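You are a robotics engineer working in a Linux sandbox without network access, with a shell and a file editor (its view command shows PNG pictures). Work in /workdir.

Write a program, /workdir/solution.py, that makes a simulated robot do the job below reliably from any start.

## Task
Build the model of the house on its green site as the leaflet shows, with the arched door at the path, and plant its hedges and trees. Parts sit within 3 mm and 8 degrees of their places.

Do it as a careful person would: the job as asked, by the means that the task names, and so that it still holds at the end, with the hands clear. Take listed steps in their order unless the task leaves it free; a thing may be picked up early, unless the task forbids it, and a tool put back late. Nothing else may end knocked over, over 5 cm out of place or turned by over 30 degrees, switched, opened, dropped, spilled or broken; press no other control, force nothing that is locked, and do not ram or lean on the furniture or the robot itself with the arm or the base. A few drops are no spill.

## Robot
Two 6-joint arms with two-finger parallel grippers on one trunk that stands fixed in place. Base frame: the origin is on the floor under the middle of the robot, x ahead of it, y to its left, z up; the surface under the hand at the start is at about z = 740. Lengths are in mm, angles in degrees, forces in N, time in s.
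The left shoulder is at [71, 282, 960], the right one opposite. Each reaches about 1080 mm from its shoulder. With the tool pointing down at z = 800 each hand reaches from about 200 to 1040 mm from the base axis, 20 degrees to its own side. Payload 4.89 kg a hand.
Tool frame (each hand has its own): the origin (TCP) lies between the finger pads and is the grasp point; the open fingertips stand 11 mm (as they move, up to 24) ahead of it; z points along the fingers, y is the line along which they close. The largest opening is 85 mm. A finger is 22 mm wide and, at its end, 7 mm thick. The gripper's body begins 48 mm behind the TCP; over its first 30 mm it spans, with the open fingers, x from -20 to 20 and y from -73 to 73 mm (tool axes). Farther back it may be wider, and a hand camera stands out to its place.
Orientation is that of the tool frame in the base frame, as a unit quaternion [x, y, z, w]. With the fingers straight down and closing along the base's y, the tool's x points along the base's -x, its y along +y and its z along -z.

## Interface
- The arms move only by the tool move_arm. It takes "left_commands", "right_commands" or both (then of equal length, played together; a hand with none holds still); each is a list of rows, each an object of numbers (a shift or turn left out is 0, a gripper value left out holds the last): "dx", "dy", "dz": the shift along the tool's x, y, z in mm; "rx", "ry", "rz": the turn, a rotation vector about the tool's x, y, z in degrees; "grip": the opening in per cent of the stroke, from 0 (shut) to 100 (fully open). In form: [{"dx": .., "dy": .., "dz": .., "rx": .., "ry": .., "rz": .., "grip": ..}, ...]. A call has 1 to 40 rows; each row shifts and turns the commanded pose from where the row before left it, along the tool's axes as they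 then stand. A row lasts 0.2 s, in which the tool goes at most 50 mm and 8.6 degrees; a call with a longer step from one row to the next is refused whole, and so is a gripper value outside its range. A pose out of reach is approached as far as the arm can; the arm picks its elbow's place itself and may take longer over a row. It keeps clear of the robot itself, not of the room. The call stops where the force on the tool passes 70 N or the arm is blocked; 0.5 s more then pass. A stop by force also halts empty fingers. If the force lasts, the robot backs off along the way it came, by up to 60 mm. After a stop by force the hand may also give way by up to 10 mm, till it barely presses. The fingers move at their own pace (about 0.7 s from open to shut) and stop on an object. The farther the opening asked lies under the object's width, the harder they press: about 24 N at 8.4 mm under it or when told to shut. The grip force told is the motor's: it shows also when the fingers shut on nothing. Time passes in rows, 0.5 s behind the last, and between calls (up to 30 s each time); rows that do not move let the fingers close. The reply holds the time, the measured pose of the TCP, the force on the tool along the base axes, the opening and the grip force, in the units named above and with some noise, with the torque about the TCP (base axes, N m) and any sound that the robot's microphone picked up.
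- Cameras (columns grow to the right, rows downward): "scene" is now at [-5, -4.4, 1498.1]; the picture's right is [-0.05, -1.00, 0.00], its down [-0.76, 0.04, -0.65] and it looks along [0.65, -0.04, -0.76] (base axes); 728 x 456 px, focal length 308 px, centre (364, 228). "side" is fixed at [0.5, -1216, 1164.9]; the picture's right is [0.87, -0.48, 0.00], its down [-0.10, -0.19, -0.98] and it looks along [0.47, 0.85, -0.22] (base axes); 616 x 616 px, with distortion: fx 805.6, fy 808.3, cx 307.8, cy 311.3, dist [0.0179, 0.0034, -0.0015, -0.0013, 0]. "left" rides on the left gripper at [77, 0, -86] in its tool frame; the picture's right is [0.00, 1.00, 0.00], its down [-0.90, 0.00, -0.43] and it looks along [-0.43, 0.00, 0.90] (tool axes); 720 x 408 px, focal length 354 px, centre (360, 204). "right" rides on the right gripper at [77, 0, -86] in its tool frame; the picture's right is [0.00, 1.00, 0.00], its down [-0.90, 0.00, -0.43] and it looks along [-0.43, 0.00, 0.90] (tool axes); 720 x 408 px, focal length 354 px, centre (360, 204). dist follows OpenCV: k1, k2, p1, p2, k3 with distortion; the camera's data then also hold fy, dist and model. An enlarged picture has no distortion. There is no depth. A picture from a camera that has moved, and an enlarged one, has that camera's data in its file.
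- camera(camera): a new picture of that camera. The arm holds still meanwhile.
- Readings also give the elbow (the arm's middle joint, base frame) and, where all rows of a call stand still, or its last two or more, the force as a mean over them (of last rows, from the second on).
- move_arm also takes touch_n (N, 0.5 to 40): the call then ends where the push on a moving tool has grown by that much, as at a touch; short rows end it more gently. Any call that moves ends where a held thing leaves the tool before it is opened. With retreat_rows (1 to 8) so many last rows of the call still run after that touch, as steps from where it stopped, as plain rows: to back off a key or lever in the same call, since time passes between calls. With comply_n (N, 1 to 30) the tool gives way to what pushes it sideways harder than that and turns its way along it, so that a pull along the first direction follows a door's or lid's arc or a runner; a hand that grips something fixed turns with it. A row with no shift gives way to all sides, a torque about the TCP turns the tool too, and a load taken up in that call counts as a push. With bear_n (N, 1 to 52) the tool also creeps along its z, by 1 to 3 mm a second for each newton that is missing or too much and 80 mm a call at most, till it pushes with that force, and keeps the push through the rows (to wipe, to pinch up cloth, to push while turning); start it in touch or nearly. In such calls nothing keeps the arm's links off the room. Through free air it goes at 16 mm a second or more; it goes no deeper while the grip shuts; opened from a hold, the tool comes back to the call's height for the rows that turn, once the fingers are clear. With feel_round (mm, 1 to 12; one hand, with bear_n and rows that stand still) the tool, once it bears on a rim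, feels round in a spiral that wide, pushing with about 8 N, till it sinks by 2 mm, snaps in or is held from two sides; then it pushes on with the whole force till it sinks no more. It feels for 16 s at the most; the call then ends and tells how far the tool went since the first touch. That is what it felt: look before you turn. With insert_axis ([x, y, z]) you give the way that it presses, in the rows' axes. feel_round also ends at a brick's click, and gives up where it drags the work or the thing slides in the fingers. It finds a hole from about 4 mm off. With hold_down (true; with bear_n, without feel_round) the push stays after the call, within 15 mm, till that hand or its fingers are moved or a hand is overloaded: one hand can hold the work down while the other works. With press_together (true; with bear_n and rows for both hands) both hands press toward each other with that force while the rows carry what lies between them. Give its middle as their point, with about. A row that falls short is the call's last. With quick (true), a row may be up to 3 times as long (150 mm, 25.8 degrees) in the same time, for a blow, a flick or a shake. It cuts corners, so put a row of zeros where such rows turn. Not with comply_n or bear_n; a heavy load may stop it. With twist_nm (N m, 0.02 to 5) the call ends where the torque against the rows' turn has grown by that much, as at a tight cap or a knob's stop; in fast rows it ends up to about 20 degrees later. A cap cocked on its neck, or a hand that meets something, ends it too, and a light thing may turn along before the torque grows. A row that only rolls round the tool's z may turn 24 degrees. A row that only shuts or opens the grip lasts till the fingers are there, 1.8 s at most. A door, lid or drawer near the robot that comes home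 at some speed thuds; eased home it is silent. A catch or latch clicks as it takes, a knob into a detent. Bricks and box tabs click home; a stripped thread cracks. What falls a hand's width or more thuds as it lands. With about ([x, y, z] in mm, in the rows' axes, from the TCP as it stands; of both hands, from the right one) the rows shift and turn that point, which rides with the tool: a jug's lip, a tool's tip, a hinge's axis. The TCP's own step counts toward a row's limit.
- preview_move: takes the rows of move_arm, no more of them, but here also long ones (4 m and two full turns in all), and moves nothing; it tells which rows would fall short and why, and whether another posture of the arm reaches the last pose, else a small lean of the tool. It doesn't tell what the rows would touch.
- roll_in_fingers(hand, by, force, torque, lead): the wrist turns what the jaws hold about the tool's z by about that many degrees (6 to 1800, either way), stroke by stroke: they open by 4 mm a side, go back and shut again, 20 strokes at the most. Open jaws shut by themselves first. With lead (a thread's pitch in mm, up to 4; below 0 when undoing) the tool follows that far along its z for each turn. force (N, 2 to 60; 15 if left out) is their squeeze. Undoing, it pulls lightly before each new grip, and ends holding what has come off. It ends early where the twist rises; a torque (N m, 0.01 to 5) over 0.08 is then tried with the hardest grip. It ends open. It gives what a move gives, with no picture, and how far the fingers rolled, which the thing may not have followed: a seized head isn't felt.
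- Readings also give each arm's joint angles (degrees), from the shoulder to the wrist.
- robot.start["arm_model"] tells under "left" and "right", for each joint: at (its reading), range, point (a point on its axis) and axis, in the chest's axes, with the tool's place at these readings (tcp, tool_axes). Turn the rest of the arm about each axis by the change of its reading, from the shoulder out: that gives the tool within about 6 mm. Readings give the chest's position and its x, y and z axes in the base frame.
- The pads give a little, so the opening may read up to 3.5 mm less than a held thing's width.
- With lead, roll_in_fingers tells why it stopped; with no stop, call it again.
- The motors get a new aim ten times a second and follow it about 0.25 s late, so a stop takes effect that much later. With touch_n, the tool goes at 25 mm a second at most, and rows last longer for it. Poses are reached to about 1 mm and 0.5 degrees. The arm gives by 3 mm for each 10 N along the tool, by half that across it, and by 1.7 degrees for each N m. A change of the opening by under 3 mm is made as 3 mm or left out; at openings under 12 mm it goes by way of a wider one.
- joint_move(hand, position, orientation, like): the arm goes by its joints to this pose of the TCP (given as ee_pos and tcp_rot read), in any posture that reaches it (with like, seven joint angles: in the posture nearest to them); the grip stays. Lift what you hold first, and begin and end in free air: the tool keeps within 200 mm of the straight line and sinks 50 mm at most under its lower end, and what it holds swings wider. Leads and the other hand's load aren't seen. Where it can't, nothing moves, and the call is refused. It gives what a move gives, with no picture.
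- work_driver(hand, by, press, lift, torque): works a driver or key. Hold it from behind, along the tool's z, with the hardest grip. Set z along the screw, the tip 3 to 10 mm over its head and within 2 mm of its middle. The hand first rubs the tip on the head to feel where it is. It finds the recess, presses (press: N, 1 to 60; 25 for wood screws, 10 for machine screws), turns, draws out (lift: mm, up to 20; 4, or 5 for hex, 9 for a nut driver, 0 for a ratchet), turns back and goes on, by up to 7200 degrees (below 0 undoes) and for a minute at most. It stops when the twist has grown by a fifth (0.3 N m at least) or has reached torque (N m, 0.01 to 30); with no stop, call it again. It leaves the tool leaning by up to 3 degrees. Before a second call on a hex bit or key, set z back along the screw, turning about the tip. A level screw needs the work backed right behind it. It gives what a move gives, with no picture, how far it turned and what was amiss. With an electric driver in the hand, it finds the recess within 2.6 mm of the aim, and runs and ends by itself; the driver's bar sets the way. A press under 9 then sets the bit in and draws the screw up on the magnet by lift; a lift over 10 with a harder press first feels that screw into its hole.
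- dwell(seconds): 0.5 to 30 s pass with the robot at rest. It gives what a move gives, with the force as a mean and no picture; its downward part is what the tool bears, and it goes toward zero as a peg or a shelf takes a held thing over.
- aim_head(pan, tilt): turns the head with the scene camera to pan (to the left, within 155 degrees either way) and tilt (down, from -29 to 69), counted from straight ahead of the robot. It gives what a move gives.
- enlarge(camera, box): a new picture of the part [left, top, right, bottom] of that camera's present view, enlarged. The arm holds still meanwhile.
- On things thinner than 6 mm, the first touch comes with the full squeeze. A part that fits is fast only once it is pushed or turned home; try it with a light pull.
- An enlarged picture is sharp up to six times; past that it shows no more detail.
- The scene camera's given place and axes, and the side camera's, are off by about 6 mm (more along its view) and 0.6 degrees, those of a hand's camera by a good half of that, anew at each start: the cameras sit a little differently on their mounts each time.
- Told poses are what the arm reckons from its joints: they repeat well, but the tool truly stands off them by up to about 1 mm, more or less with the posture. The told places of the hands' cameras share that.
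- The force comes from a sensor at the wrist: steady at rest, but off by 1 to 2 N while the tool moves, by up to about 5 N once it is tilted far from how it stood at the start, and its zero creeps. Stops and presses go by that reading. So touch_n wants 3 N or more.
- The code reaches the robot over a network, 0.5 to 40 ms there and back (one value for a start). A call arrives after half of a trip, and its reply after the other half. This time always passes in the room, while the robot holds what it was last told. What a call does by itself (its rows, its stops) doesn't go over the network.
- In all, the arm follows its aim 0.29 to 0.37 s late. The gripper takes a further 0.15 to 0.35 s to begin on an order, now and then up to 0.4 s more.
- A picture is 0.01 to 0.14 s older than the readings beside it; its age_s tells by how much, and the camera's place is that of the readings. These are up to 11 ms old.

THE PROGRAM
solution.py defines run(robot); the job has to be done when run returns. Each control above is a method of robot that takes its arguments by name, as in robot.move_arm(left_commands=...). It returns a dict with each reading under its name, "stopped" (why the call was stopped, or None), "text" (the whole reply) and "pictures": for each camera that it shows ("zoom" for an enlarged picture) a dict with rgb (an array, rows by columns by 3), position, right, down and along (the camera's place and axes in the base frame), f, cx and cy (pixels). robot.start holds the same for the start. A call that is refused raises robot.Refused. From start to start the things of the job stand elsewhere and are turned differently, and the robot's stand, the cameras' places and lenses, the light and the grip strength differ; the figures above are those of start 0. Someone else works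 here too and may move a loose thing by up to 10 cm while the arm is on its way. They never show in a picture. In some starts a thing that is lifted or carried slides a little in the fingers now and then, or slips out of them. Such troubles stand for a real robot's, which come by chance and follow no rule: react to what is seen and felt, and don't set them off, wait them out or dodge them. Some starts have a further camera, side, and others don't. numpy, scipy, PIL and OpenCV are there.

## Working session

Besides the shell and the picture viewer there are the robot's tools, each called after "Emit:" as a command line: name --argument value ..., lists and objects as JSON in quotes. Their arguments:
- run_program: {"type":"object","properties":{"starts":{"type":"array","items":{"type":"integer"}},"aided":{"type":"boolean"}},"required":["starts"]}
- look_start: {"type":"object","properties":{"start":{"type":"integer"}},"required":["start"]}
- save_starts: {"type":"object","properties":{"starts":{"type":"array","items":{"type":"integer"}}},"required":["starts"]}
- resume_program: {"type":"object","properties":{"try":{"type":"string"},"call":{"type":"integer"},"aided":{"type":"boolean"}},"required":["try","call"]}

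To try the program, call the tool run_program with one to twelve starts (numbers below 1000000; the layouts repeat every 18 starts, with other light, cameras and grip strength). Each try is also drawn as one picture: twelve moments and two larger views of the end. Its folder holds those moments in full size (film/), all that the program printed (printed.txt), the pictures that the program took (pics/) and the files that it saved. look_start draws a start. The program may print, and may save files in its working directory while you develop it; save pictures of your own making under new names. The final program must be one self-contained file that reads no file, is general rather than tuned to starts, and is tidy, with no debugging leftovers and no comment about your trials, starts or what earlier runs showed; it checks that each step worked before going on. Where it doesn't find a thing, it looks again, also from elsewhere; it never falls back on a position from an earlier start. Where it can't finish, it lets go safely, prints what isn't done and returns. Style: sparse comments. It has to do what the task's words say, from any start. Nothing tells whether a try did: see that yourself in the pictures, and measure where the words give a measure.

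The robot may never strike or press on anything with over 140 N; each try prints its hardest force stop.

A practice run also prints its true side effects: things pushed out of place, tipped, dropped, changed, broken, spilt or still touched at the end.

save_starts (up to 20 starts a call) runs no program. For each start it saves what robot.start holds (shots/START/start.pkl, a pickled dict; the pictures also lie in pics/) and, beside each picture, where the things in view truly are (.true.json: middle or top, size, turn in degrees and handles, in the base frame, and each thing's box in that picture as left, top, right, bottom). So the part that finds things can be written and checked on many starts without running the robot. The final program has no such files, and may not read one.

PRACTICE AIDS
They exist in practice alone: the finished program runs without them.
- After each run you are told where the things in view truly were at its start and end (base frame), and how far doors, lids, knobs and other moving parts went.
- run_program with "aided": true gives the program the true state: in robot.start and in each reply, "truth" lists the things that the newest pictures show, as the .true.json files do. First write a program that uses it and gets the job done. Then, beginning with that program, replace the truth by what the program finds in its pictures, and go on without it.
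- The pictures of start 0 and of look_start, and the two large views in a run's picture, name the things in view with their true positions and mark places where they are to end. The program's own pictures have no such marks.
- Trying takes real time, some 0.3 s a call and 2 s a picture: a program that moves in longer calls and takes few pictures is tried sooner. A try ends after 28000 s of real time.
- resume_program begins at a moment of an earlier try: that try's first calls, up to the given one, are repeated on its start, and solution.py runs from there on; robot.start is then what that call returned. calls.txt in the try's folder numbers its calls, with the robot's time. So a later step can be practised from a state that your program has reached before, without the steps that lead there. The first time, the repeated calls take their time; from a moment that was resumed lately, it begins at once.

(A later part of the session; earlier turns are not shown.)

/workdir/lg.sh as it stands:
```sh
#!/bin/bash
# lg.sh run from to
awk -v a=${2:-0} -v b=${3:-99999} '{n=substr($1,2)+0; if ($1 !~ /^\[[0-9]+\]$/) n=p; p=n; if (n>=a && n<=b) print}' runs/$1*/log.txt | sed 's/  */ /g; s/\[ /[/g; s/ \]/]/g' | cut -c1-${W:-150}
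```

```bash
cd /workdir; W=150 ./lg.sh 019 | grep -v "send . [0-9]*  *miss.*w 85"
```

```text
[261] STEP 5 short white wall
[261] plan 2s None
[261] WAY OUT 34s [67.5 39.] [30. 0.] [41.6 24.] [48. 0.]
[262] grip 0 0.0 [-0.1 1.4 0.] 
[263] send l 16 miss [0.8 -1.1 0.3] [-0.1 -0.2 -0.2] F [-0.1 1.5 1.3] T [-22 0 0] w 0.0 
[264] send l 11 4 miss [0.2 -0.5 8.] [-0.1 -0.2 -0.2] F [0.2 0.6 1.4] T [-10 -1 2] w 0.0 STOP the force on the tool changed by as much as was asked; t
[265] send l 32 miss [0.2 1.5 0.2] [-0.2 0.2 0.6] F [-1.2 -1.3 8.] T [-13 0 3] w 0.0 
[266] send l 7 miss [-0.4 0.1 -3.] [0.1 -0.1 0.] F [0.4 1.8 -0.1] T [-26 4 1] w 0.0 
[266] TROUBLE there is no room to grip it
[267] send l 10 20 miss [-0.7 0.1 -3.3] [0.1 0. -0.] F [0.3 1.6 0.2] T [-24 3 0] w 0.0 
[268] send l 13 miss [-0.2 0.3 -2.4] [0.2 -0.1 -0.1] F [0.6 1.4 0.3] T [-18 11 -7] w 0.0 
[269] grip 85 85.2 [0. 1.3 0.5] 
[277] HUNT 65s short white wall missing 0 (array([84.6, 347. , -15.4]), 58, array([-0.7, 0.7, -2.4, 59.]))
[280] SURVEY 3s missing []
[280] STEP 5 short white wall
[280] plan 4s None
[280] WAY OUT 49s [0. 78.] [0. 126.] [63. 109.1] [-0. -126.]
[281] grip 0 0.0 [1. 1.3 1.1] 
[282] send l 24 miss [-0.2 -0.8 -0.9] [0.1 0.2 -0.1] F [0.4 1.1 0.7] T [-16 4 1] w 0.0 
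[283] send l 11 4 miss [0. -0.1 11.2] [0.1 0.2 -0.1] F [0.9 1.1 1.4] T [-18 2 4] w 0.0 STOP the force on the tool changed by as much as was asked; the
[284] send l 32 miss [1. -1.2 -0.8] [-0.3 -0.5 -0.1] F [2.8 -1.9 6.1] T [-24 6 1] w 0.0 
[285] send l 7 miss [-1.4 1.6 -2.8] [0.1 -0.1 0.] F [0.3 1.1 0.4] T [-16 5 1] w 0.0 
[285] TROUBLE there is no room to grip it
[286] send l 11 20 miss [-1.8 1.4 -3.7] [0.1 -0.1 0.] F [1.2 1.7 -0.3] T [-24 16 -1] w 0.0 
[287] send l 24 miss [0. -0.6 -2.7] [0.1 0. 0.4] F [1.1 2.5 0.2] T [-32 17 -16] w 0.0 
[288] grip 85 85.2 [0.7 2.7 0.3] 
[295] HUNT 64s short white wall missing 0 (array([84.9, 424.2, -15.5]), 58, array([-1.6, 0.9, -2.5, 59.]))
[298] SURVEY 2s missing []
[298] STEP 5 short white wall
[298] plan 5s left 35.5 [-33.3 0. 48.7] w6 stance 15.9 t60 o16
[302] inspect 1s [113.2 423.8 -32.9 45.4 -45.7 -81.4] [-1.5 0.6 -2.7 59.]
[302] plan 5s left 33.2 [-32.7 0. 46.2] w6 stance 15.5 t60 o16
[303] grip 16 15.6 [-0.8 3.5 1.2] 
[304] send l 3 miss [0. 0.3 1.] [0.2 0. 0.] F [-1.4 3.6 1.2] T [-24 8 -35] w 15.6 
[305] send l 16 6 miss [1.1 -0.6 0.2] [0.2 0. 0.] F [0.1 4.4 1.1] T [-29 18 -50] w 15.6 
[306] send l 1 miss [1.1 -0.5 0.2] [0.2 0. 0.] F [0. 3.9 0.9] T [-27 14 -44] w 15.6 
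[307] grip 0 6.0 [-0.1 3.4 3.9] 
[308] send l 7 miss [1.7 -0.5 0.3] [-0.2 0.2 -0.] F [-0.3 3.4 0.4] T [-23 10 -38] w 6.0 
[308] TROUBLE it sits badly in the fingers
[309] send l 17 miss [1.1 -0.5 0.7] [0.1 0.1 -0.2] F [0.8 1.8 0.8] T [-22 12 -2] w 6.0 
[310] send l 39 4 miss [0.6 0.6 82.6] [-0. -0.1 -0.] F [0.5 1.4 1.2] T [-18 4 1] w 6.0 STOP the force on the tool changed by as much as was asked; the
[311] grip 22 22.0 [1.2 1. 0.4] 
[312] send l 8 miss [0.1 0.1 0.4] [0. 0. 0.] F [0.8 1.7 0.] T [-25 11 -3] w 22.0 
[312] PUT DOWN
[313] send l 11 20 miss [-0.3 -0.2 -0.2] [0. 0. 0.] F [0.9 2.4 0.7] T [-31 12 -5] w 22.0 
[314] send l 9 miss [-0.9 0.6 -0.] [0. -0.2 0.1] F [0.3 3.8 0.7] T [-44 9 -13] w 22.0 
[315] grip 85 85.2 [0.8 3.8 0.7] 
[322] HUNT 9s short white wall missing 0 (array([50.3, 391.2, 10.7]), 0, array([-1.2, 0.9, -2.4, 0.]))
[325] SURVEY 2s missing []
[325] STEP 5 short white wall
[325] plan 0s left 9.5 [0. 0. 43.] w6 stance 0.1 t0 o16
[329] inspect 1s [50.6 391.1 -22.1 0.6 -0.6 -90.] [-1.3 0.7 -2.2 0.]
[329] plan 0s left 9.1 [0. 0. 43.] w6 stance -0.3 t1 o16
[330] grip 16 16.0 [0.9 2.1 1.5] 
[331] send l 3 miss [-0.1 0.2 0.6] [0.2 -0.1 0.] F [0. 2.1 0.9] T [-30 1 0] w 16.0 
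[332] send l 16 6 miss [0.6 0.1 -0.2] [0.2 -0.1 0.] F [1.2 1.8 0.] T [-26 16 2] w 16.0 
[333] send l 1 miss [0.6 0.1 0.] [0.2 -0.1 0.] F [1.3 1.6 0.4] T [-23 19 2] w 16.0 
[334] grip 0 6.0 [0.1 1.7 0.6] 
[335] send l 8 miss [0.4 0.4 -0.6] [-0.2 -0.1 0.] F [-0.2 1.9 0.] T [-27 -4 1] w 6.0 
[336] send l 18 miss [0.7 -0.3 -0.] [-0.1 0. -0.1] F [0.8 1.5 -0.3] T [-22 12 1] w 6.0 
[339] measure 0.97/0.88 3 [0.7 67.6 85.4 0.1 0.1 0.1] [-0.9 1.1 -1.6 0.]
[339] in hand [-0. 0.8 -0.4 -0.2 0.1 -0.2]
[340] send l 6 14 miss [0. 0.5 0.6] [0.2 -0.3 0.1] F [0. 2.5 -0.2] T [-37 0 -3] w 6.0 
[341] send l 3 14 miss [0.7 0.2 -0.3] [0.2 -0.3 0.1] F [0.6 0.8 0.6] T [-11 9 0] w 6.0 
[342] send l 2 14 miss [0.4 -0.1 -0.1] [0.2 -0.3 0.1] F [0.8 1.9 0.3] T [-28 12 -1] w 6.0 
[343] send l 4 14 miss [0.4 0.7 -0.2] [0.1 0.1 0.1] F [0. 1.7 0.4] T [-24 -1 0] w 6.0 
[344] send l 3 14 miss [0.4 0.5 0.2] [0.1 0.1 0.1] F [1.2 1.5 0.1] T [-21 17 1] w 6.0 
[345] send l 11 14 miss [0.1 0.2 0.1] [-0.1 -0.2 0.2] F [1.1 1.9 0.1] T [-28 15 -4] w 6.0 
[346] send l 3 14 miss [-0.2 0.4 0.4] [-0.1 -0. 0.3] F [0. 2.3 2.2] T [-29 5 -1] w 6.0 
[347] send l 2 14 miss [-0.2 -0.4 -0.1] [-0.4 -0. 0.3] F [0.3 -0.1 0.3] T [-28 16 3] w 6.0 
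[348] send l 10 14 miss [0.5 0.3 -0.1] [-0.2 0.1 0.1] F [-0.4 1.4 -0.1] T [-43 0 0] w 6.0 
[349] send l 3 14 miss [0.3 0.6 0.7] [-0.1 0.1 0.1] F [0.1 1.4 -0.3] T [-23 1 2] w 6.0 
[350] send l 3 8 miss [-0. 0.1 1.7] [-0.1 -0. 0.1] F [-0.6 1.4 3.8] T [-21 7 2] w 6.0 
[353] measure 0.90/0.71 3 [0.1 66.6 -8.2 -0.4 0.1 0.] [-0.5 0.4 -2.2 0.]
[353] in hand [-0.2 -0. 0.3 0.4 0.1 0.1]
[354] grip 14 14.0 [0.3 1.2 0.4] 
[355] send l 8 miss [0.1 -0.2 0.2] [-0.1 -0. -0.] F [1. 2. 0.6] T [-28 13 1] w 14.0 
[358] measure 0.91/0.81 3 [0.2 66.7 -8.2 -0.1 0.1 -0.1] [-0.3 0.3 -2.2 0.]
[358] DONE 5
[358] Traceback (most recent call last):
 File "solution.py", line 2223, in run
 B = restore(name, Tap(robot)); B.assemble()
 ~~~~~~~~~~^^
 File "solution.py", line 2052, in assemble
 self.carry_out(todo[0])
 ~~~~~~~~~~~~~~^^^^^^^^^
 File "solution.py", line 2208, in co
 if os.path.exists('/workdir/stop.txt') and number >= int(open('/workdir/stop.txt').read()): log('DONE', number); raise SystemError
 ^^^^^^^^^^^^^^^^^
SystemError
```

View /workdir/runs/019_start6/film.png

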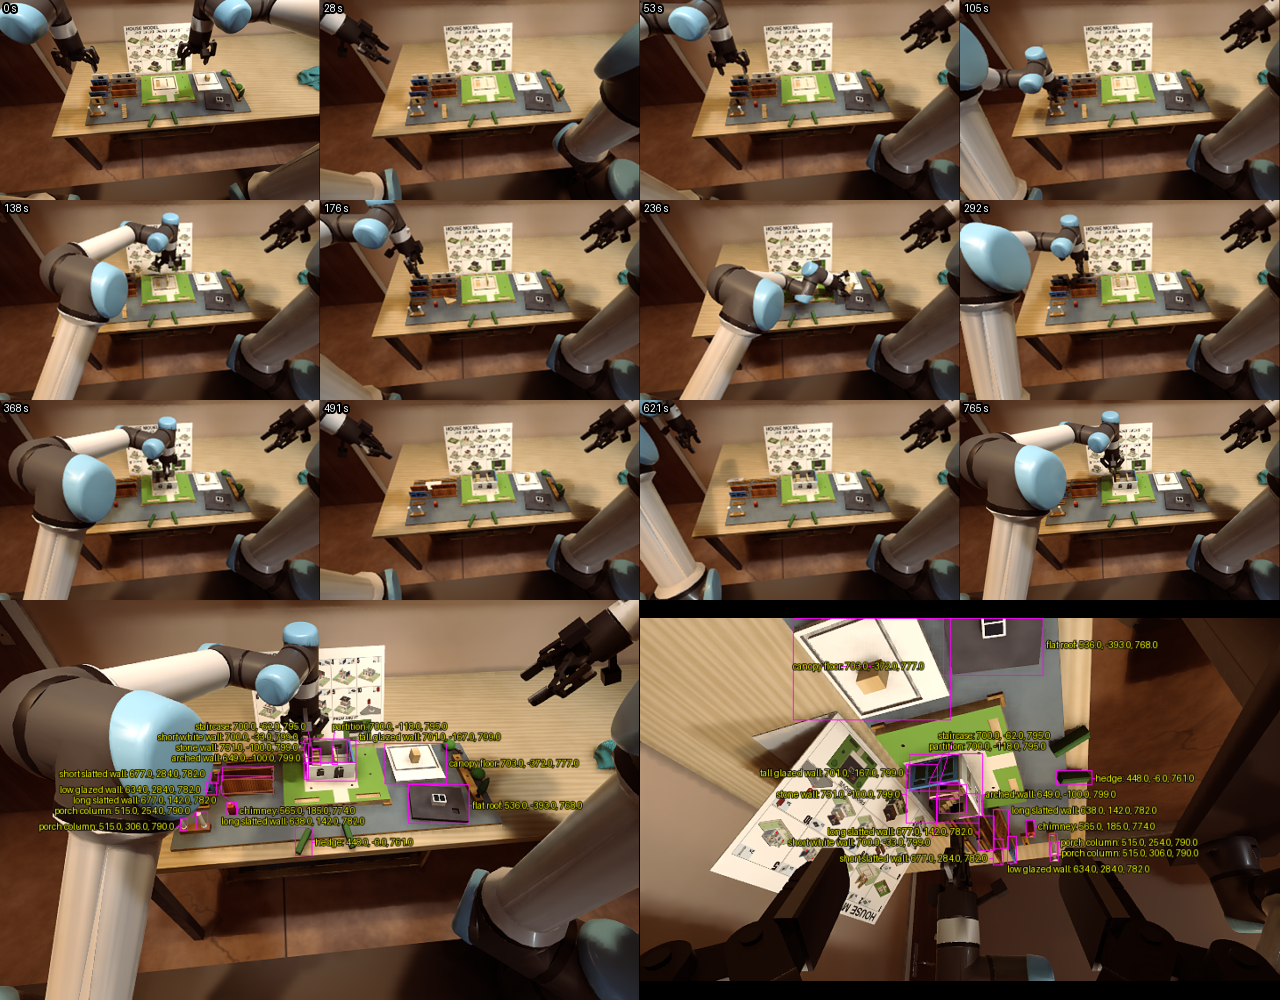

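```bash
cd /workdir && rm -f resume.txt stop.txt && ls && wc -l src/*.py && cat build.sh && ls runs
```

```text
__pycache__
build.sh
cal7.pkl
cal7b.pkl
col.py
colours.pkl
colours2.pkl
dev.py
dimfit.py
ed.py
end.py
ev.py
exp_base.py
explore_base.py
fit2.py
fit3.py
fit3h.py
fit_site.py
lg.sh
lib.py
m1.py
m2.py
m3.py
m4.py
ov.py
pics
runs
shots
snap.py
solution.py
src
src_v1
start0
t.py
t2.py
t3.py
t4.py
t5.py
t6.py
t7.py
t8.py
t9.py
tl.py
tools.py
v
x_collect.py
x_debug.py
   553 src/a_core.py
   154 src/b_models.py
    98 src/b_parts.py
   250 src/c_find.py
   196 src/d_arms.py
   159 src/e_plan.py
   295 src/f_bench.py
   372 src/g_build.py
  2077 total
#!/bin/bash
# build.sh: debug build; build.sh final: the plain program
cd /workdir; cat src/[a-z]_*.py snap.py > lib.py
if [ "$1" = final ]; then cat src/[a-z]_*.py > solution.py; else cat lib.py x_debug.py > solution.py; fi
python3 -m py_compile solution.py
002_start1
003_start1
004_start1
005_start1
006_start1
007_start1
008_start1
009_start1
010_start1
011_start0
011_start9
012_start1
012_start2
012_start3
012_start4
012_start5
012_start6
012_start7
012_start8
013_start10
013_start11
013_start12
013_start13
013_start14
013_start15
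013_start16
013_start17
014_start1
015_start1
015_start4
016_start1
016_start4
017_start2
017_start3
017_start5
017_start6
018_start2
018_start3
018_start5
018_start6
019_start6
```

```bash
cd /workdir && cat src/a_core.py src/b_models.py
```

```text
"""Builds the house model: finds each part by fitting its 3D shape to pictures, then sets it in by sight and touch."""
import copy
import itertools
from collections import Counter, namedtuple
from contextlib import suppress
from functools import cached_property, lru_cache

import cv2
import numpy as np
from scipy.spatial import ConvexHull, cKDTree
from scipy.spatial.transform import Rotation

X, Y, Z = np.eye(3)


# ---------------------------------------------------------------- poses

def unit(v):
    v = np.asarray(v, float)
    return v / np.maximum(np.linalg.norm(v, axis=-1, keepdims=True), 1e-12)


def shift(*v):
    T = np.eye(4)
    T[:3, 3] = v[0] if len(v) == 1 else v
    return T


def turn(axis, degrees):
    T = np.eye(4)
    T[:3, :3] = cv2.Rodrigues(unit(axis) * np.radians(degrees))[0]
    return T


def inv(T):
    out = np.eye(4)
    out[:3, :3] = T[:3, :3].T
    out[:3, 3] = -T[:3, :3].T @ T[:3, 3]
    return out


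def apply(T, points):
    return np.asarray(points, float) @ T[:3, :3].T + T[:3, 3]


def twist(T):
    """Shift in mm and rotation vector in degrees."""
    return np.r_[T[:3, 3], Rotation.from_matrix(T[:3, :3]).as_rotvec(degrees=True)]


def untwist(v):
    T = shift(v[:3])
    T[:3, :3] = cv2.Rodrigues(np.radians(v[3:]))[0]
    return T


def adjoint(T):
    """Takes a twist in T's own frame to the frame that T is given in."""
    R = T[:3, :3]
    return np.block([[R, np.cross(np.eye(3), np.radians(T[:3, 3])) @ R], [0 * R, R]])


def gap(A, B):
    v = twist(inv(A) @ B)
    return np.linalg.norm(v[:3]), np.linalg.norm(v[3:])


def angle(a, b):
    return np.degrees(np.arccos(np.clip(unit(a) @ unit(b), -1, 1)))


def align(a, b):
    """The smallest rotation that takes direction a to b."""
    axis = np.cross(a, b)
    return turn(axis if np.linalg.norm(axis) > 1e-9 else np.cross(a, [0.3, 0.5, 0.8]), angle(a, b))


def heading(v):
    return np.degrees(np.arctan2(v[1], v[0]))


def placed(T, point):
    out = T.copy()
    out[:3, 3] = point
    return out


class Frame:
    """A pose that a fit may adjust, given relative to its parent; a fit draws it toward its anchor."""

    def __init__(self, T=None, parent=None):
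        self.T = np.eye(4) if T is None else T.copy()
        self.parent = parent
        self.anchor = None

    @property
    def world(self):
        return self.T if self.parent is None else self.parent.world @ self.T

    def chain(self):
        return [self] + (self.parent.chain() if self.parent else [])


# ---------------------------------------------------------------- shapes

FAINT = 0.5


def hull_planes(points):
    return np.unique(ConvexHull(points).equations.round(5), axis=0)


def corners(x, y, z):
    return np.array(list(itertools.product(x, y, z)), float)


def span(middle, size):
    return middle - size / 2, middle + size / 2


class Shape:
    """Convex solids that hide things, edge points to fit, and coloured surface points."""

    def __init__(self, colour=None):
        self.colour = colour
        self.solids = []
        self.edges = np.zeros((0, 14))  # point, direction, two face normals, sharpness (0: seen only as an outline), number
        self.skin = np.zeros((0, 6))  # point, normal
        self.paint = np.zeros(0, 'U8')

    def solid(self, points):
        points = np.asarray(points, float)
        middle = (points.min(0) + points.max(0)) / 2
        self.solids.append((hull_planes(points), middle, np.linalg.norm(points - middle, axis=1).max(), points))
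        return self

    def edge(self, a, b, n1, n2=None, sharp=1.0, trim=1.0, joined=False):
        a, b = np.asarray(a, float), np.asarray(b, float)
        length = np.linalg.norm(b - a)
        trim = min(trim, length / 3)
        count = max(1, int(round(length - 2 * trim)))
        at = (trim + (np.arange(count) + 0.5) * (length - 2 * trim) / count) / length
        number = self.edges[-1, 13] + (not joined) if len(self.edges) else 0
        rest = np.r_[unit(b - a), unit(n1), unit(n1 if n2 is None else n2), sharp, number]
        self.edges = np.vstack([self.edges, np.c_[a + at[:, None] * (b - a), np.tile(rest, (count, 1))]])
        return self

    def outline(self, points, normal, closed=True):
        points = list(points)
        for a, b in zip(points, points[1:] + points[:1] * closed):
            self.edge(a, b, normal)
        return self

    def rect(self, x, y, z):
        return self.outline([(x[0], y[0], z), (x[1], y[0], z), (x[1], y[1], z), (x[0], y[1], z)], Z)

    def ring(self, x, y, z, r, first=(0, 1), second=(0, 1), sharp=True):
        """A circle about z between two faces, each given by the outward and upward parts of its normal."""
        for k in range(24):
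            a, b, m = (np.array([np.cos(t), np.sin(t), 0]) for t in (np.array([0, 1, 0.5]) + k) * np.pi / 12)
            normals = [m * out + Z * up for out, up in (first, second)]
            self.edge((x, y, z) + a * r * 1.005, (x, y, z) + b * r * 1.005, *normals, sharp, 0, k > 0)
        return self

    def dots(self, points, normals, colour):
        points = np.reshape(points, (-1, 3))
        if colour:
            self.skin = np.vstack([self.skin, np.c_[points, np.broadcast_to(normals, points.shape)]])
            self.paint = np.r_[self.paint, [colour] * len(points)]
        return self

    def patch(self, x, y, z, normal, colour):
        def spread(lo, hi):
            count = int(np.clip((hi - lo) // 6, 1, 7))
            return lo + (np.arange(count) + 0.5) * (hi - lo) / count
        return self.dots(corners(spread(*x), spread(*y), spread(*z)), normal, colour)

    def box(self, x, y, z, colour=None, foot=True):
        limits = np.array([x, y, z], float)
        self.solid(corners(x, y, z))
        for k in range(3):
            i, j = (k + 1) % 3, (k + 2) % 3
            for si, sj in itertools.product((0, 1), repeat=2):
                a = limits[:, 0].copy()
                a[i], a[j] = limits[i, si], limits[j, sj]
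                b = a.copy()
                b[k] = limits[k, 1]
                if foot or b[2] > limits[2, 0]:
                    self.edge(a, b, np.eye(3)[i] * (2 * si - 1), np.eye(3)[j] * (2 * sj - 1))
            for side in (0, 1):
                face = limits.copy()
                face[k] = limits[k, side]
                self.patch(*face, np.eye(3)[k] * (2 * side - 1), colour)
        return self

    def lathe(self, profile, colour=None, rims=(True, True)):
        """A convex body of revolution about z from (z, radius) pairs."""
        t = np.arange(36) * np.pi / 18
        out = np.c_[np.cos(t), np.sin(t), 0 * t]
        self.solid([d * r + Z * z for z, r in profile for d in out[::3]])
        for (z0, r0), (z1, r1) in zip(profile, profile[1:]):
            normals = unit((out + np.roll(out, 1, 0)) / 2 * (z1 - z0) + Z * (r0 - r1))
            for k, d in enumerate(out):
                self.edge(d * r0 + Z * z0, d * r1 + Z * z1, normals[k], normals[(k + 1) % 36], False, 0.6, k > 0)
            count = max(1, int((z1 - z0) // 8))
            for f in (np.arange(count) + 0.5) / count:
                self.dots(out[::4] * (r0 + f * (r1 - r0)) + Z * (z0 + f * (z1 - z0)), normals[::4], colour)
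        for (z0, r0), (z1, r1), (z2, r2) in zip(profile, profile[1:], profile[2:]):
            self.ring(0, 0, z1, r1, (z1 - z0, r0 - r1), (z2 - z1, r1 - r2), False)
        for wanted, (z, r), up in zip(rims, (profile[0], profile[-1]), (-1, 1)):
            if wanted:
                self.ring(0, 0, z, r, (0, up), (1, 0)).dots((0, 0, z), up * Z, colour)
        return self

    @cached_property
    def hull(self):
        return np.vstack([solid[3] for solid in self.solids])

    @cached_property
    def bounds(self):
        return np.array([self.hull.min(0), self.hull.max(0)])

    @cached_property
    def middle(self):
        return self.bounds.mean(0)

    @cached_property
    def radius(self):
        return np.linalg.norm(self.hull - self.middle, axis=1).max()

    @cached_property
    def cloud(self):
        """Points along the edges of the solids, and their middles."""
        out = []
        for _, _, radius, points in self.solids:
            for i, j in {tuple(sorted(p)) for face in ConvexHull(points).simplices for p in itertools.combinations(face, 2)}:
                count = int(np.linalg.norm(points[i] - points[j]) / max(4, radius / 12)) + 2
                out.append(np.linspace(points[i], points[j], count))
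            out.append([points.mean(0)])
        out = np.vstack(out)
        return out[np.unique((out / 2).round(), axis=0, return_index=True)[1]]

    def distance(self, points, limit):
        """The least distance of the points from the solids, negative inside; limit at the most."""
        points = points[(np.abs(points - self.middle) < self.bounds[1] - self.middle + max(limit, 0)).all(1)]
        for planes, middle, radius, _ in self.solids if len(points) else ():
            to = points - middle
            near = points[np.einsum('ij,ij->i', to, to) < (radius + max(limit, 0)) ** 2]
            if len(near):
                limit = min(limit, (near @ planes[:, :3].T + planes[:, 3]).max(1).min())
        return limit


class Body(Frame):
    def __init__(self, shape, T=None, parent=None):
        super().__init__(T, parent)
        self.shape = shape

    @property
    def middle(self):
        return apply(self.world, self.shape.middle)


def clearance(shape, T, bodies, limit=10.0):
    """The least gap between a shape at T and the bodies; limit at the most."""
    for body in bodies:
        other, to_other = body.shape, inv(body.world) @ T
        hull, (low, high) = apply(to_other, shape.hull), other.bounds
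        if max((hull.min(0) - high).max(), (low - hull.max(0)).max()) < max(limit, 0):
            limit = other.distance(apply(to_other, shape.cloud), limit)
            limit = shape.distance(apply(inv(to_other), other.cloud), limit)
    return limit


def hidden(points, eye, bodies, skip=0.7):
    """Which of the points are hidden from the eye by the bodies, other than the camera's own housing."""
    out = np.zeros(len(points), bool)
    ways = eye - points
    far = np.linalg.norm(ways, axis=1)
    ways = ways / far[:, None]
    for body in bodies:
        W = body.world
        p, d, lens = apply(inv(W), points), ways @ W[:3, :3], np.r_[apply(inv(W), eye), 1]
        for planes, middle, radius, _ in body.shape.solids:
            to = middle - p
            along = (to * d).sum(1)
            near = np.flatnonzero(((to * to).sum(1) - along ** 2 < radius ** 2) & (along > -radius) & ~out)
            if len(near) and (planes @ lens).max() > 10:
                height = p[near] @ planes[:, :3].T + planes[:, 3] + 0.15
                rate = d[near] @ planes[:, :3].T
                t = -height / np.where(np.abs(rate) < 1e-9, 1e-9, rate)
                enter = np.maximum(np.where(rate <= -1e-9, t, -np.inf).max(1), skip)
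                leave = np.minimum(np.where(rate > -1e-9, t, np.inf).min(1), far[near])
                out[near[leave > enter]] = True
    return out


# ---------------------------------------------------------------- pictures

# Log red and log blue over green, and log brightness, all against white: in the shade, in the light, and their spreads.
PAINTS = {
    'lawn': ((-0.12, -0.8, -0.9), (-0.28, -0.75, -0.2), (0.14, 0.22)),
    'white': ((0.3, -0.22, -1.1), (0, 0.04, -0.1), (0.12, 0.14)),
    'stone': ((0.53, -0.2, -1.9), (0.1, 0, -0.7), (0.12, 0.14)),
    'rust': ((1.05, -0.35, -1.9), (0.65, -0.8, -0.5), (0.19, 0.24)),
    'blue': ((0.03, 0.26, -1.6), (-0.41, 0.42, -0.3), (0.2, 0.18)),
    'tan': ((0.35, -0.47, -1.1), (0.14, -0.3, -0.2), (0.13, 0.17)),
    'oak': ((0.48, -0.52, -1.3), (0.22, -0.48, -0.2), (0.15, 0.21)),
    'brick': ((1.27, -0.13, -1.9), (1.14, -0.4, -0.4), (0.28, 0.23)),
    'leaf': ((-0.02, -0.5, -2.6), (-0.35, -0.65, -1), (0.19, 0.26)),
    'crown': ((-0.12, -0.85, -2.2), (-0.56, -0.9, -0.7), (0.18, 0.25)),
    'slate': ((0.54, -0.03, -2.5), (0.17, 0.08, -1.15), (0.11, 0.11)),
    'bark': ((0.7, -0.1, -2.9), (0.65, -0.3, -1.5), (0.3, 0.3)),
    'dark': ((0.3, 0, -4), (0.3, 0, -1.8), (0.6, 0.6)),
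}


class Mount(Frame):
    """How a camera truly sits, and what white looks like to it."""

    def __init__(self, T=None):
        super().__init__(T)
        self.anchor = np.eye(4)
        self.white = np.array([0.06, -0.13])


class View:
    """One picture; its camera is the told pose, then a slack of its own, then the mount's correction."""

    def __init__(self, picture, mount, covers=(), play=(0.3, 0.03)):
        told = shift(picture['position'])
        told[:3, :3] = Rotation.from_matrix(np.c_[picture['right'], picture['down'], picture['along']]).as_matrix()
        self.slack = Frame(told)
        self.slack.anchor = told
        self.play = np.repeat(play, 3)
        self.mount = mount
        self.f, self.centre = float(picture['f']), np.array([picture['cx'], picture['cy']], float)
        self.rgb = np.ascontiguousarray(np.asarray(picture['rgb'])[:, :, :3])
        self.covers = list(covers)
        self.cache = {}

    @property
    def size(self):
        return np.array(self.rgb.shape[1::-1])

    @property
    def world(self):
        return self.slack.T @ self.mount.T

    @property
    def eye(self):
        return self.world[:3, 3]

    def project(self, points):
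        q = apply(inv(self.world), points)
        return self.centre + self.f * q[..., :2] / np.maximum(q[..., 2:], 1.0)

    def inside(self, uv, margin=2):
        return ((uv > margin) & (uv < self.size - margin)).all(-1)

    def rays(self, uv):
        q = (np.asarray(uv, float) - self.centre) / self.f
        return np.concatenate([q, np.ones_like(q[..., :1])], -1) @ self.world[:3, :3].T

    def ground(self, uv, z):
        rays = self.rays(uv)
        return self.eye + rays * (z - self.eye[2]) / np.minimum(rays[..., 2:], -1e-6)

    def cached(self, key, make):
        if key not in self.cache:
            self.cache[key] = make()
        return self.cache[key]

    @property
    def smooth(self):
        return self.cached('smooth', lambda: cv2.GaussianBlur(self.rgb.astype(np.float32), (0, 0), 0.7))

    @property
    def grain(self):
        def measure():
            step = (self.smooth[:, 2:] - self.smooth[:, :-2])[::3, ::3] / 2
            return max(0.4, float(np.median(np.linalg.norm(step, axis=-1))))
        return self.cached('grain', measure)

    @property
    def tones(self):
        def measure():
            r, g, b = np.log(self.smooth + 4).transpose(2, 0, 1)
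            light = np.maximum(r, np.maximum(g, b))
            return np.dstack([r - g, b - g, light - np.percentile(light[::4, ::4], 90)])
        return self.cached('tones', measure)

    def likeness(self, paint):
        """How much each pixel looks like the paint, from 0 to 1."""
        def measure():
            shade, light, spreads = map(np.array, PAINTS[paint])
            bright = self.tones[..., 2]
            lit = np.clip((bright - shade[2]) / (light[2] - shade[2]), 0, 1)[..., None]
< truncated lines 399-432 >
....scale(point) / scale)

    def shows(self, body):
        return self.inside(self.project(body.middle), -body.shape.radius * self.scale(body.middle) / 2)

    def skin(self, body, others=()):
        """The body's visible coloured points in the picture, and their paints."""
        W = body.world
        points, normals = apply(W, body.shape.skin[:, :3]), body.shape.skin[:, 3:] @ W[:3, :3].T
        uv = self.project(points)
        keep = np.flatnonzero(self.inside(uv) & ((normals * unit(self.eye - points)).sum(1) > 0.2))
        keep = keep[~hidden(points[keep], self.eye, [body, *others, *self.covers], 2.5)]
        return uv[keep], body.shape.paint[keep]

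    def sample(self, image, uv):
        flat = (uv.reshape(-1, 2) - 0.5).astype(np.float32)
        flat = np.pad(flat, ((0, -len(flat) % 1024), (0, 0))).reshape(-1, 1024, 2)
        got = cv2.remap(image, flat, None, cv2.INTER_LINEAR, borderMode=cv2.BORDER_REPLICATE)
        return got.reshape(-1, *image.shape[2:])[:uv.size // 2].reshape(uv.shape[:-1] + image.shape[2:])

    def outline(self, body, others=(), spacing=5.0, apart=2.5, sharp=1.0):
        """The body's visible edge points: in its own frame, in the picture, their normals there, and edge numbers."""
        W, e = body.world, body.shape.edges
        to_eye = apply(inv(W), self.eye) - e[:, :3]
        first, second = (to_eye * e[:, 6:9]).sum(1) > 0, (to_eye * e[:, 9:12]).sum(1) > 0
        e = e[np.where(e[:, 12] >= sharp, first | second, first ^ second)]
        uv = self.project(apply(W, e[:, :3]))
        keep = self.inside(uv, 4)
        e, uv = e[keep], uv[keep]
        along = unit(self.project(apply(W, e[:, :3] + 0.1 * e[:, 3:6])) - uv)
        cell = np.floor(uv / min(spacing, 2.5)).astype(np.int64)
        keep = np.unique(e[:, 13].astype(np.int64) * 1000000 + cell[:, 0] * 1000 + cell[:, 1], return_index=True)[1]
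        covers = [body] + [b for b in list(others) + self.covers if b is not body]
        keep = keep[~hidden(apply(W, e[keep, :3]), self.eye, covers)]
        e, uv, along = e[keep], uv[keep], along[keep]
        keep = np.ones(len(e), bool)
        if apart and len(e):
            i, j = cKDTree(uv).query_pairs(apart + 1.5, output_type='ndarray').T
            across = np.abs(along[i, 0] * (uv[j] - uv[i])[:, 1] - along[i, 1] * (uv[j] - uv[i])[:, 0])
            crowded = (e[i, 13] != e[j, 13]) & (np.abs((along[i] * along[j]).sum(1)) > 0.9) & (across > 0.6) & (across < apart)
            keep[i[crowded]] = keep[j[crowded]] = False
        e, uv, along = e[keep], uv[keep], along[keep]
        cell = np.floor(uv / spacing).astype(np.int64)
        keep = np.unique(e[:, 13].astype(np.int64) * 1000000 + cell[:, 0] * 1000 + cell[:, 1], return_index=True)[1]
        return e[keep, :3], uv[keep], along[keep] @ [[0, 1], [-1, 0]], e[keep, 13]

    def steps(self, uv, normals, reach, count=3):
        """Offsets along the normals to the strongest colour steps near each point, and their strengths."""
        s = np.arange(-int(reach) - 2, int(reach) + 3)
        along = normals @ [[0, -1], [1, 0]]
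        grid = uv[:, None, None] + s[:, None, None] * normals[:, None, None] + np.array([-1.8, -0.6, 0.6, 1.8])[:, None] * along[:, None, None]
        profile = self.sample(self.smooth, grid).mean(2)
        slope = np.linalg.norm(profile[:, 2:] - profile[:, :-2], axis=-1) / 2
        left, mid, right = slope[:, :-2], slope[:, 1:-1], slope[:, 2:]
        peak = np.where((mid >= left) & (mid > right) & (mid > 1.7 * self.grain), mid, 0)
        peak[peak < 0.15 * peak.max(1, keepdims=True)] = 0
        offset = s[2:-2] + 0.5 * (left - right) / np.minimum(left - 2 * mid + right, -1e-6)
        best = np.argsort(-peak, 1)[:, :count]
        strength = np.take_along_axis(peak, best, 1) / self.grain
        return np.where(strength > 0, np.take_along_axis(offset, best, 1), 1e3), strength


class Result:
    def __init__(self):
        self.seen = {}  # (view, body): points looked for, points found
        self.spread = {}  # frame: covariance of its twist

    def share(self, body=None, view=None):
        rows = [n for (v, b), n in self.seen.items() if body in (None, b) and view in (None, v)]
        return sum(n[1] for n in rows) / max(1, sum(n[0] for n in rows))

    def found(self, body=None, view=None):
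        return sum(n[1] for (v, b), n in self.seen.items() if body in (None, b) and view in (None, v))


def fit(pairs, free, others=(), reaches=(8, 4, 2.5), spacing=5.0):
    """Moves the free frames till the edges of each (view, body) pair lie on the picture's.

    free maps a frame to how far its twist may stray: six deviations, or a 6 x 6 information matrix.
    """
    frames = list(free)
    starts = [f.T.copy() if f.anchor is None else f.anchor for f in frames]
    stiffness = [np.diag(np.asarray(s, float) ** -2) if np.ndim(s) == 1 else s for s in free.values()]
    size = 6 * len(frames)
    H = np.eye(size)
    result = Result()
    for reach in reaches:
        marks = []
        for view, body in pairs:
            points, uv, normals, _ = view.outline(body, others, spacing)
            if len(points):
                marks.append((view, body, points, uv, normals) + view.steps(uv, normals, reach + 1))
        for round_ in range(6):
            scale = max(0.7, reach * 0.6 * 0.75 ** round_)
            H, g = np.zeros((size, size)), np.zeros(size)
            for view, body, points, uv, normals, offsets, strength in marks:
                P, C = apply(body.world, points), view.world
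                q = apply(inv(C), P)
                misses = ((view.project(P) - uv) * normals).sum(1)[:, None] - offsets
                like = np.minimum(strength / 6, 1) * (strength / np.maximum(strength[:, :1], 1e-6)) ** 0.3 / (1 + (misses / scale) ** 2) ** 2
                pick = like.argmax(1)[:, None]
                miss, weight = np.take_along_axis(misses, pick, 1)[:, 0], np.take_along_axis(like, pick, 1)[:, 0]
                pull = np.c_[normals, -(normals * q[:, :2]).sum(1) / q[:, 2]] * (view.f / q[:, 2:]) @ C[:3, :3].T
                J = np.zeros((len(P), size))
                links = [(f, f.world, 1) for f in body.chain()] + [(view.slack, view.slack.T, -1), (view.mount, C, -1)]
                for frame, W, sign in links:
                    if frame in free:
                        local = sign * pull @ W[:3, :3]
                        k = 6 * frames.index(frame)
                        J[:, k:k + 6] += np.c_[local, np.radians(np.cross(apply(inv(W), P), local))]
                H += J.T @ (J * weight[:, None])
                g += J.T @ (weight * np.clip(miss, -50, 50))
                result.seen[view, body] = len(P), int((np.abs(misses).min(1) < 1.3).sum())
            for k, (frame, start, K) in enumerate(zip(frames, starts, stiffness)):
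                H[6 * k:6 * k + 6, 6 * k:6 * k + 6] += K
                g[6 * k:6 * k + 6] += K @ twist(inv(start) @ frame.T)
            if frames:
                for frame, step in zip(frames, np.linalg.solve(H, -g).reshape(-1, 6)):
                    frame.T = frame.T @ untwist(step)
    covariance = np.linalg.inv(H) if frames else H
    result.spread = {f: covariance[6 * k:6 * k + 6, 6 * k:6 * k + 6] for k, f in enumerate(frames)}
    return result


# ---------------------------------------------------------------- the gripper

DOWN = turn(Y, 180)
CAMERA = shift(77, 0, -86) @ turn(Y, -25.5) @ turn(Z, 90)


def tip(opening):
    """How far the fingertips stand ahead of the TCP."""
    return np.sqrt(57.5 ** 2 - (opening / 2 - 5.7) ** 2) - 33


@lru_cache(None)
def gripper(opening, grow=0.0):
    shape, half, end = Shape(), opening / 2, tip(opening)
    for side in (-1, 1):
        def block(x, y, z):
            return corners((-x - grow, x + grow), np.multiply(y, side), z)
        pad = (half - grow / 2, half + 7 + grow)
        shape.solid(np.r_[block(11, pad, (end - 37.5, end - 2.5)), block(8.5, pad, (end + grow,))])
        shape.solid(block(7, (half + 6, half + 12.5 + grow), (end - 40, end - 6.5 + grow)))
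        shape.solid(np.r_[block(13, (half + 1, half + 14), (end - 38,)), block(14, (half + 31 + grow,), (end - 44,)),
                          block(17, (62 + opening / 7,), (-60, -70 - opening / 4)), block(20, (6, 40), (-80,))])
    shape.solid(np.r_[corners((-20, 20), (-20, 20), (-48,)), corners((-20, 20), (-41, 41), (-78, -101))])
    ring = np.array([[np.cos(t), np.sin(t), 0] for t in np.arange(8) * np.pi / 4])
    shape.solid(np.r_[ring * 40 - Z * 100, ring * 42 - Z * 142, ring * 50 - Z * 200])
    shape.solid(corners((-54, -29), (-17, 17), (-121, -82)))
    return shape.solid(np.r_[corners((64, 92), span(0, 28 + 2 * grow), (-82,)), corners((38, 100 + grow), span(0, 28 + 2 * grow), (-103, -123))])


# ---------------------------------------------------------------- the kit

BOARD, TABLE = -22, -34
STANDS = [(x, 242, 140) for x in (63, 20, -23, -66)] + [(x, 384, 95) for x in (63, 20, -23, -66)] + [(-109, 384, 60)]
COLUMN_HOLES = [(-184.5, 406), (-184.5, 354)]
RACK_HOLES = [(x, -415.6) for x in (5.4, -74.6, -154.6)]


def grooved(shape, z):
    return shape.rect(span(0, 108.5), span(0, 140.5), z).rect(span(0, 95.5), span(0, 127.5), z)


def site_shape():
    """The site's own frame lies on its top, in the middle of the house, with x away from the path."""
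    shape = grooved(Shape('lawn').box((-145, 75), (-160, 140), (BOARD, 0)), 0)
    shape.rect(span(0, 56.5), span(38, 22.5), 0).rect(span(0, 60.5), span(-18, 6.5), 0)
    floor = [(-145, -44.2), (-96.2, -44.2), (-96.2, -78.2), (62.3, -78.2), (62.3, 78.2), (-96.2, 78.2), (-96.2, -1.9), (-145, -1.9)]
    shape.outline([(x, y, 0) for x, y in floor], Z, closed=False)
    for y in (75, -100):
        shape.rect(span(-127, 16.5), span(y, 70.5), 0)
    for x, y in ((-84, 60), (-84, -60), (35, 112), (40, -122), (-45, -122)):
        shape.ring(x, y, 0, 3.6)
    shape.patch((-105, 70), (-155, -85), (0, 0), Z, 'lawn').patch((-105, 70), (85, 135), (0, 0), Z, 'lawn')
    return shape.patch((-92, -60), (-50, 50), (0, 0), Z, 'white').patch((-42, 42), (-8, 20), (0, 0), Z, 'white')


def tray_shape():
    """The board that the site lies on, with the stands for the parts."""
    shape = Shape().box((-240, 90), (-460, 440), (TABLE, BOARD))
    for x, y, length in STANDS:
        shape.box(span(x, 17.5), span(y, length + 8), (BOARD, -11.3))
    return shape.box((-195.5, -173.5), (340, 420), (BOARD, -7.2)).box((-170, 20.5), (-427.7, -403.5), (BOARD, -7.2))


def easel_shape():
    """The leaflet on its stand, with the origin under its lower edge."""
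    sheet = np.array([(0, 211, 2), (0, -211, 2), (150, -211, 262), (150, 211, 262)], float)
    normal = unit((-260, 0, 150))
    shape = Shape('white').solid(np.r_[sheet, corners((200,), (-211, 211), (0,))]).outline(sheet, normal)
    return shape.dots([(150 * s, y, 2 + 260 * s) for s in (0.2, 0.5, 0.8) for y in (-204, -120, 120, 204)], normal, 'white')


def wall_shape(length, height, colour, panes=(), arches=()):
    shape = Shape(colour).box(span(0, length), (-3, 3), (0, height))
    u, z = corners(np.linspace(3 - length / 2, length / 2 - 3, length // 9), (0,), np.linspace(3, height - 3, 8)).T[::2]
    plain = np.ones(len(u), bool)
    for (u0, u1, z0, z1), side in itertools.product(list(panes) + list(arches), (-1, 1)):
        y, r = 3 * side, (u1 - u0) / 2
        if (u0, u1, z0, z1) in arches:
            top = [(u0 + r + r * np.cos(t), y, z1 - r + r * np.sin(t)) for t in np.linspace(0, np.pi, 7)]
        else:
            top = [(u1, y, z1), (u0, y, z1)]
        shape.outline([(u0, y, z0), (u1, y, z0)] + top, Y * side)
        shape.dots(corners((u0 + r / 2, u1 - r / 2), (2 * side,), (0.6 * z0 + 0.4 * z1,)), Y * side, 'dark')
        plain &= (np.abs(u - u0 - r) > r + 1.5) | (z < z0 - 1.5) | (z > z1 + 1.5)
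    for side in (-1, 1):
        shape.dots(np.c_[u, 0 * u + 3 * side, z][plain][::2], Y * side, colour)
        shape.patch(span(side * length / 2, 0), (0, 0), (8, height), X * side, colour)
    return shape.patch(span(0, length), (0, 0), (height, height), Z, colour)


def glazing(*bands):
    return [span(u, 22) + band for u in (-27, 0, 27) for band in bands]


def stairs_shape():
    shape, heights = Shape('oak'), [0] + list(range(13, 56, 7))
    profile = [(-28, 0, 0)]
    for k in range(7):
        x = 8 * k - 28
        shape.solid(corners((x, 28), (-11, 11), heights[k:k + 2]))
        profile += [(x, 0, heights[k + 1]), (x + 8, 0, heights[k + 1])]
        shape.dots((x + 4, 0, heights[k + 1]), Z, 'oak').dots((x, 0, heights[k + 1] - 3.5), -X, 'oak')
        shape.dots((28, 0, heights[k + 1] - 3.5), X, 'oak').dots((x + 4, 0, 0), -Z, 'oak')
        for side in (-1, 1):
            shape.dots(corners((x + 4,), (11 * side,), (5, heights[k + 1] - 4)), Y * side, 'oak')
    profile = np.array(profile + [(28, 0, 0)], float)
    ends = np.roll(profile, -1, 0)
    normals = np.cross(ends - profile, Y)
    for k, (a, b) in enumerate(zip(profile, ends)):
        shape.edge(a - 11 * Y, a + 11 * Y, normals[k - 1], normals[k])
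        for side in (-1, 1):
            shape.edge(a + 11 * side * Y, b + 11 * side * Y, normals[k], Y * side)
    return shape


def canopy_shape():
    shape = grooved(Shape('white').box((-96, 60), (-76, 76), (6, 15.5)), 15.5).box((-29, 5), (-11, 11), (15.5, 51), 'tan')
    shape.patch((-92, -58), (-72, 72), (15.5, 15.5), Z, 'white').patch((-44, 44), (-60, 60), (15.5, 15.5), Z, 'white')
    return shape.solid(corners((-47, 47), (-63, 63), (0, 6)))


def roof_shape():
    shape = Shape('slate').box((-60, 60), (-76, 76), (6, 15), 'slate').box((-14, 14), (-18, 18), (15, 33))
    shape.rect(span(27.8, 18.7), span(45.9, 18.7), 15)
    for y in (-8, 8):
        shape.rect((-10.8, 10.8), span(y, 13.5), 33).dots(corners((-5, 5), (y,), (33,)), Z, 'dark')
    return shape.solid(corners((-47, 47), (-63, 63), (0, 6)))


def hedge_shape():
    shape, top = Shape('leaf').box((-35, 35), (-8, 8), (0, 21), 'leaf'), corners((-32, 32), (-5, 5), (24,))[[0, 1, 3, 2]]
    for a, b in zip(top, np.roll(top, -1, 0)):
        shape.edge(a, b, Z, Z + unit(np.cross(Z, b - a)), FAINT)
    return shape.solid(np.r_[corners((-35, 35), (-8, 8), (21,)), top]).patch((-32, 32), (0, 0), (24, 24), Z, 'leaf')


def chimney_shape():
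    return Shape('brick').box((-9, 9), (-9, 9), (0, 36), 'brick').lathe([(36, 4.9), (44, 4.25)], None, (False, True))


def pegged(colour, peg=None):
    return Shape(colour).lathe([(0, 2.4), (1.7, 3.5), (11, 3.5)], peg, (True, False))


def column_shape():
    shape = pegged('white').lathe([(11, 7), (15, 7)], 'white').lathe([(15, 5), (66, 5)], 'white', (False, False))
    return shape.lathe([(66, 7), (69, 7)], 'white')


def tree_shape(crown, colour):
    shape = pegged(colour, 'bark').lathe([(11, 6.5), (13.5, 6.5), (16.6, 3.5)], 'bark', (True, False))
    return shape.lathe([(16.6, 3.5), (crown[0][0], 3.5)], 'bark', (False, False)).lathe(crown, colour, (False, False))
```

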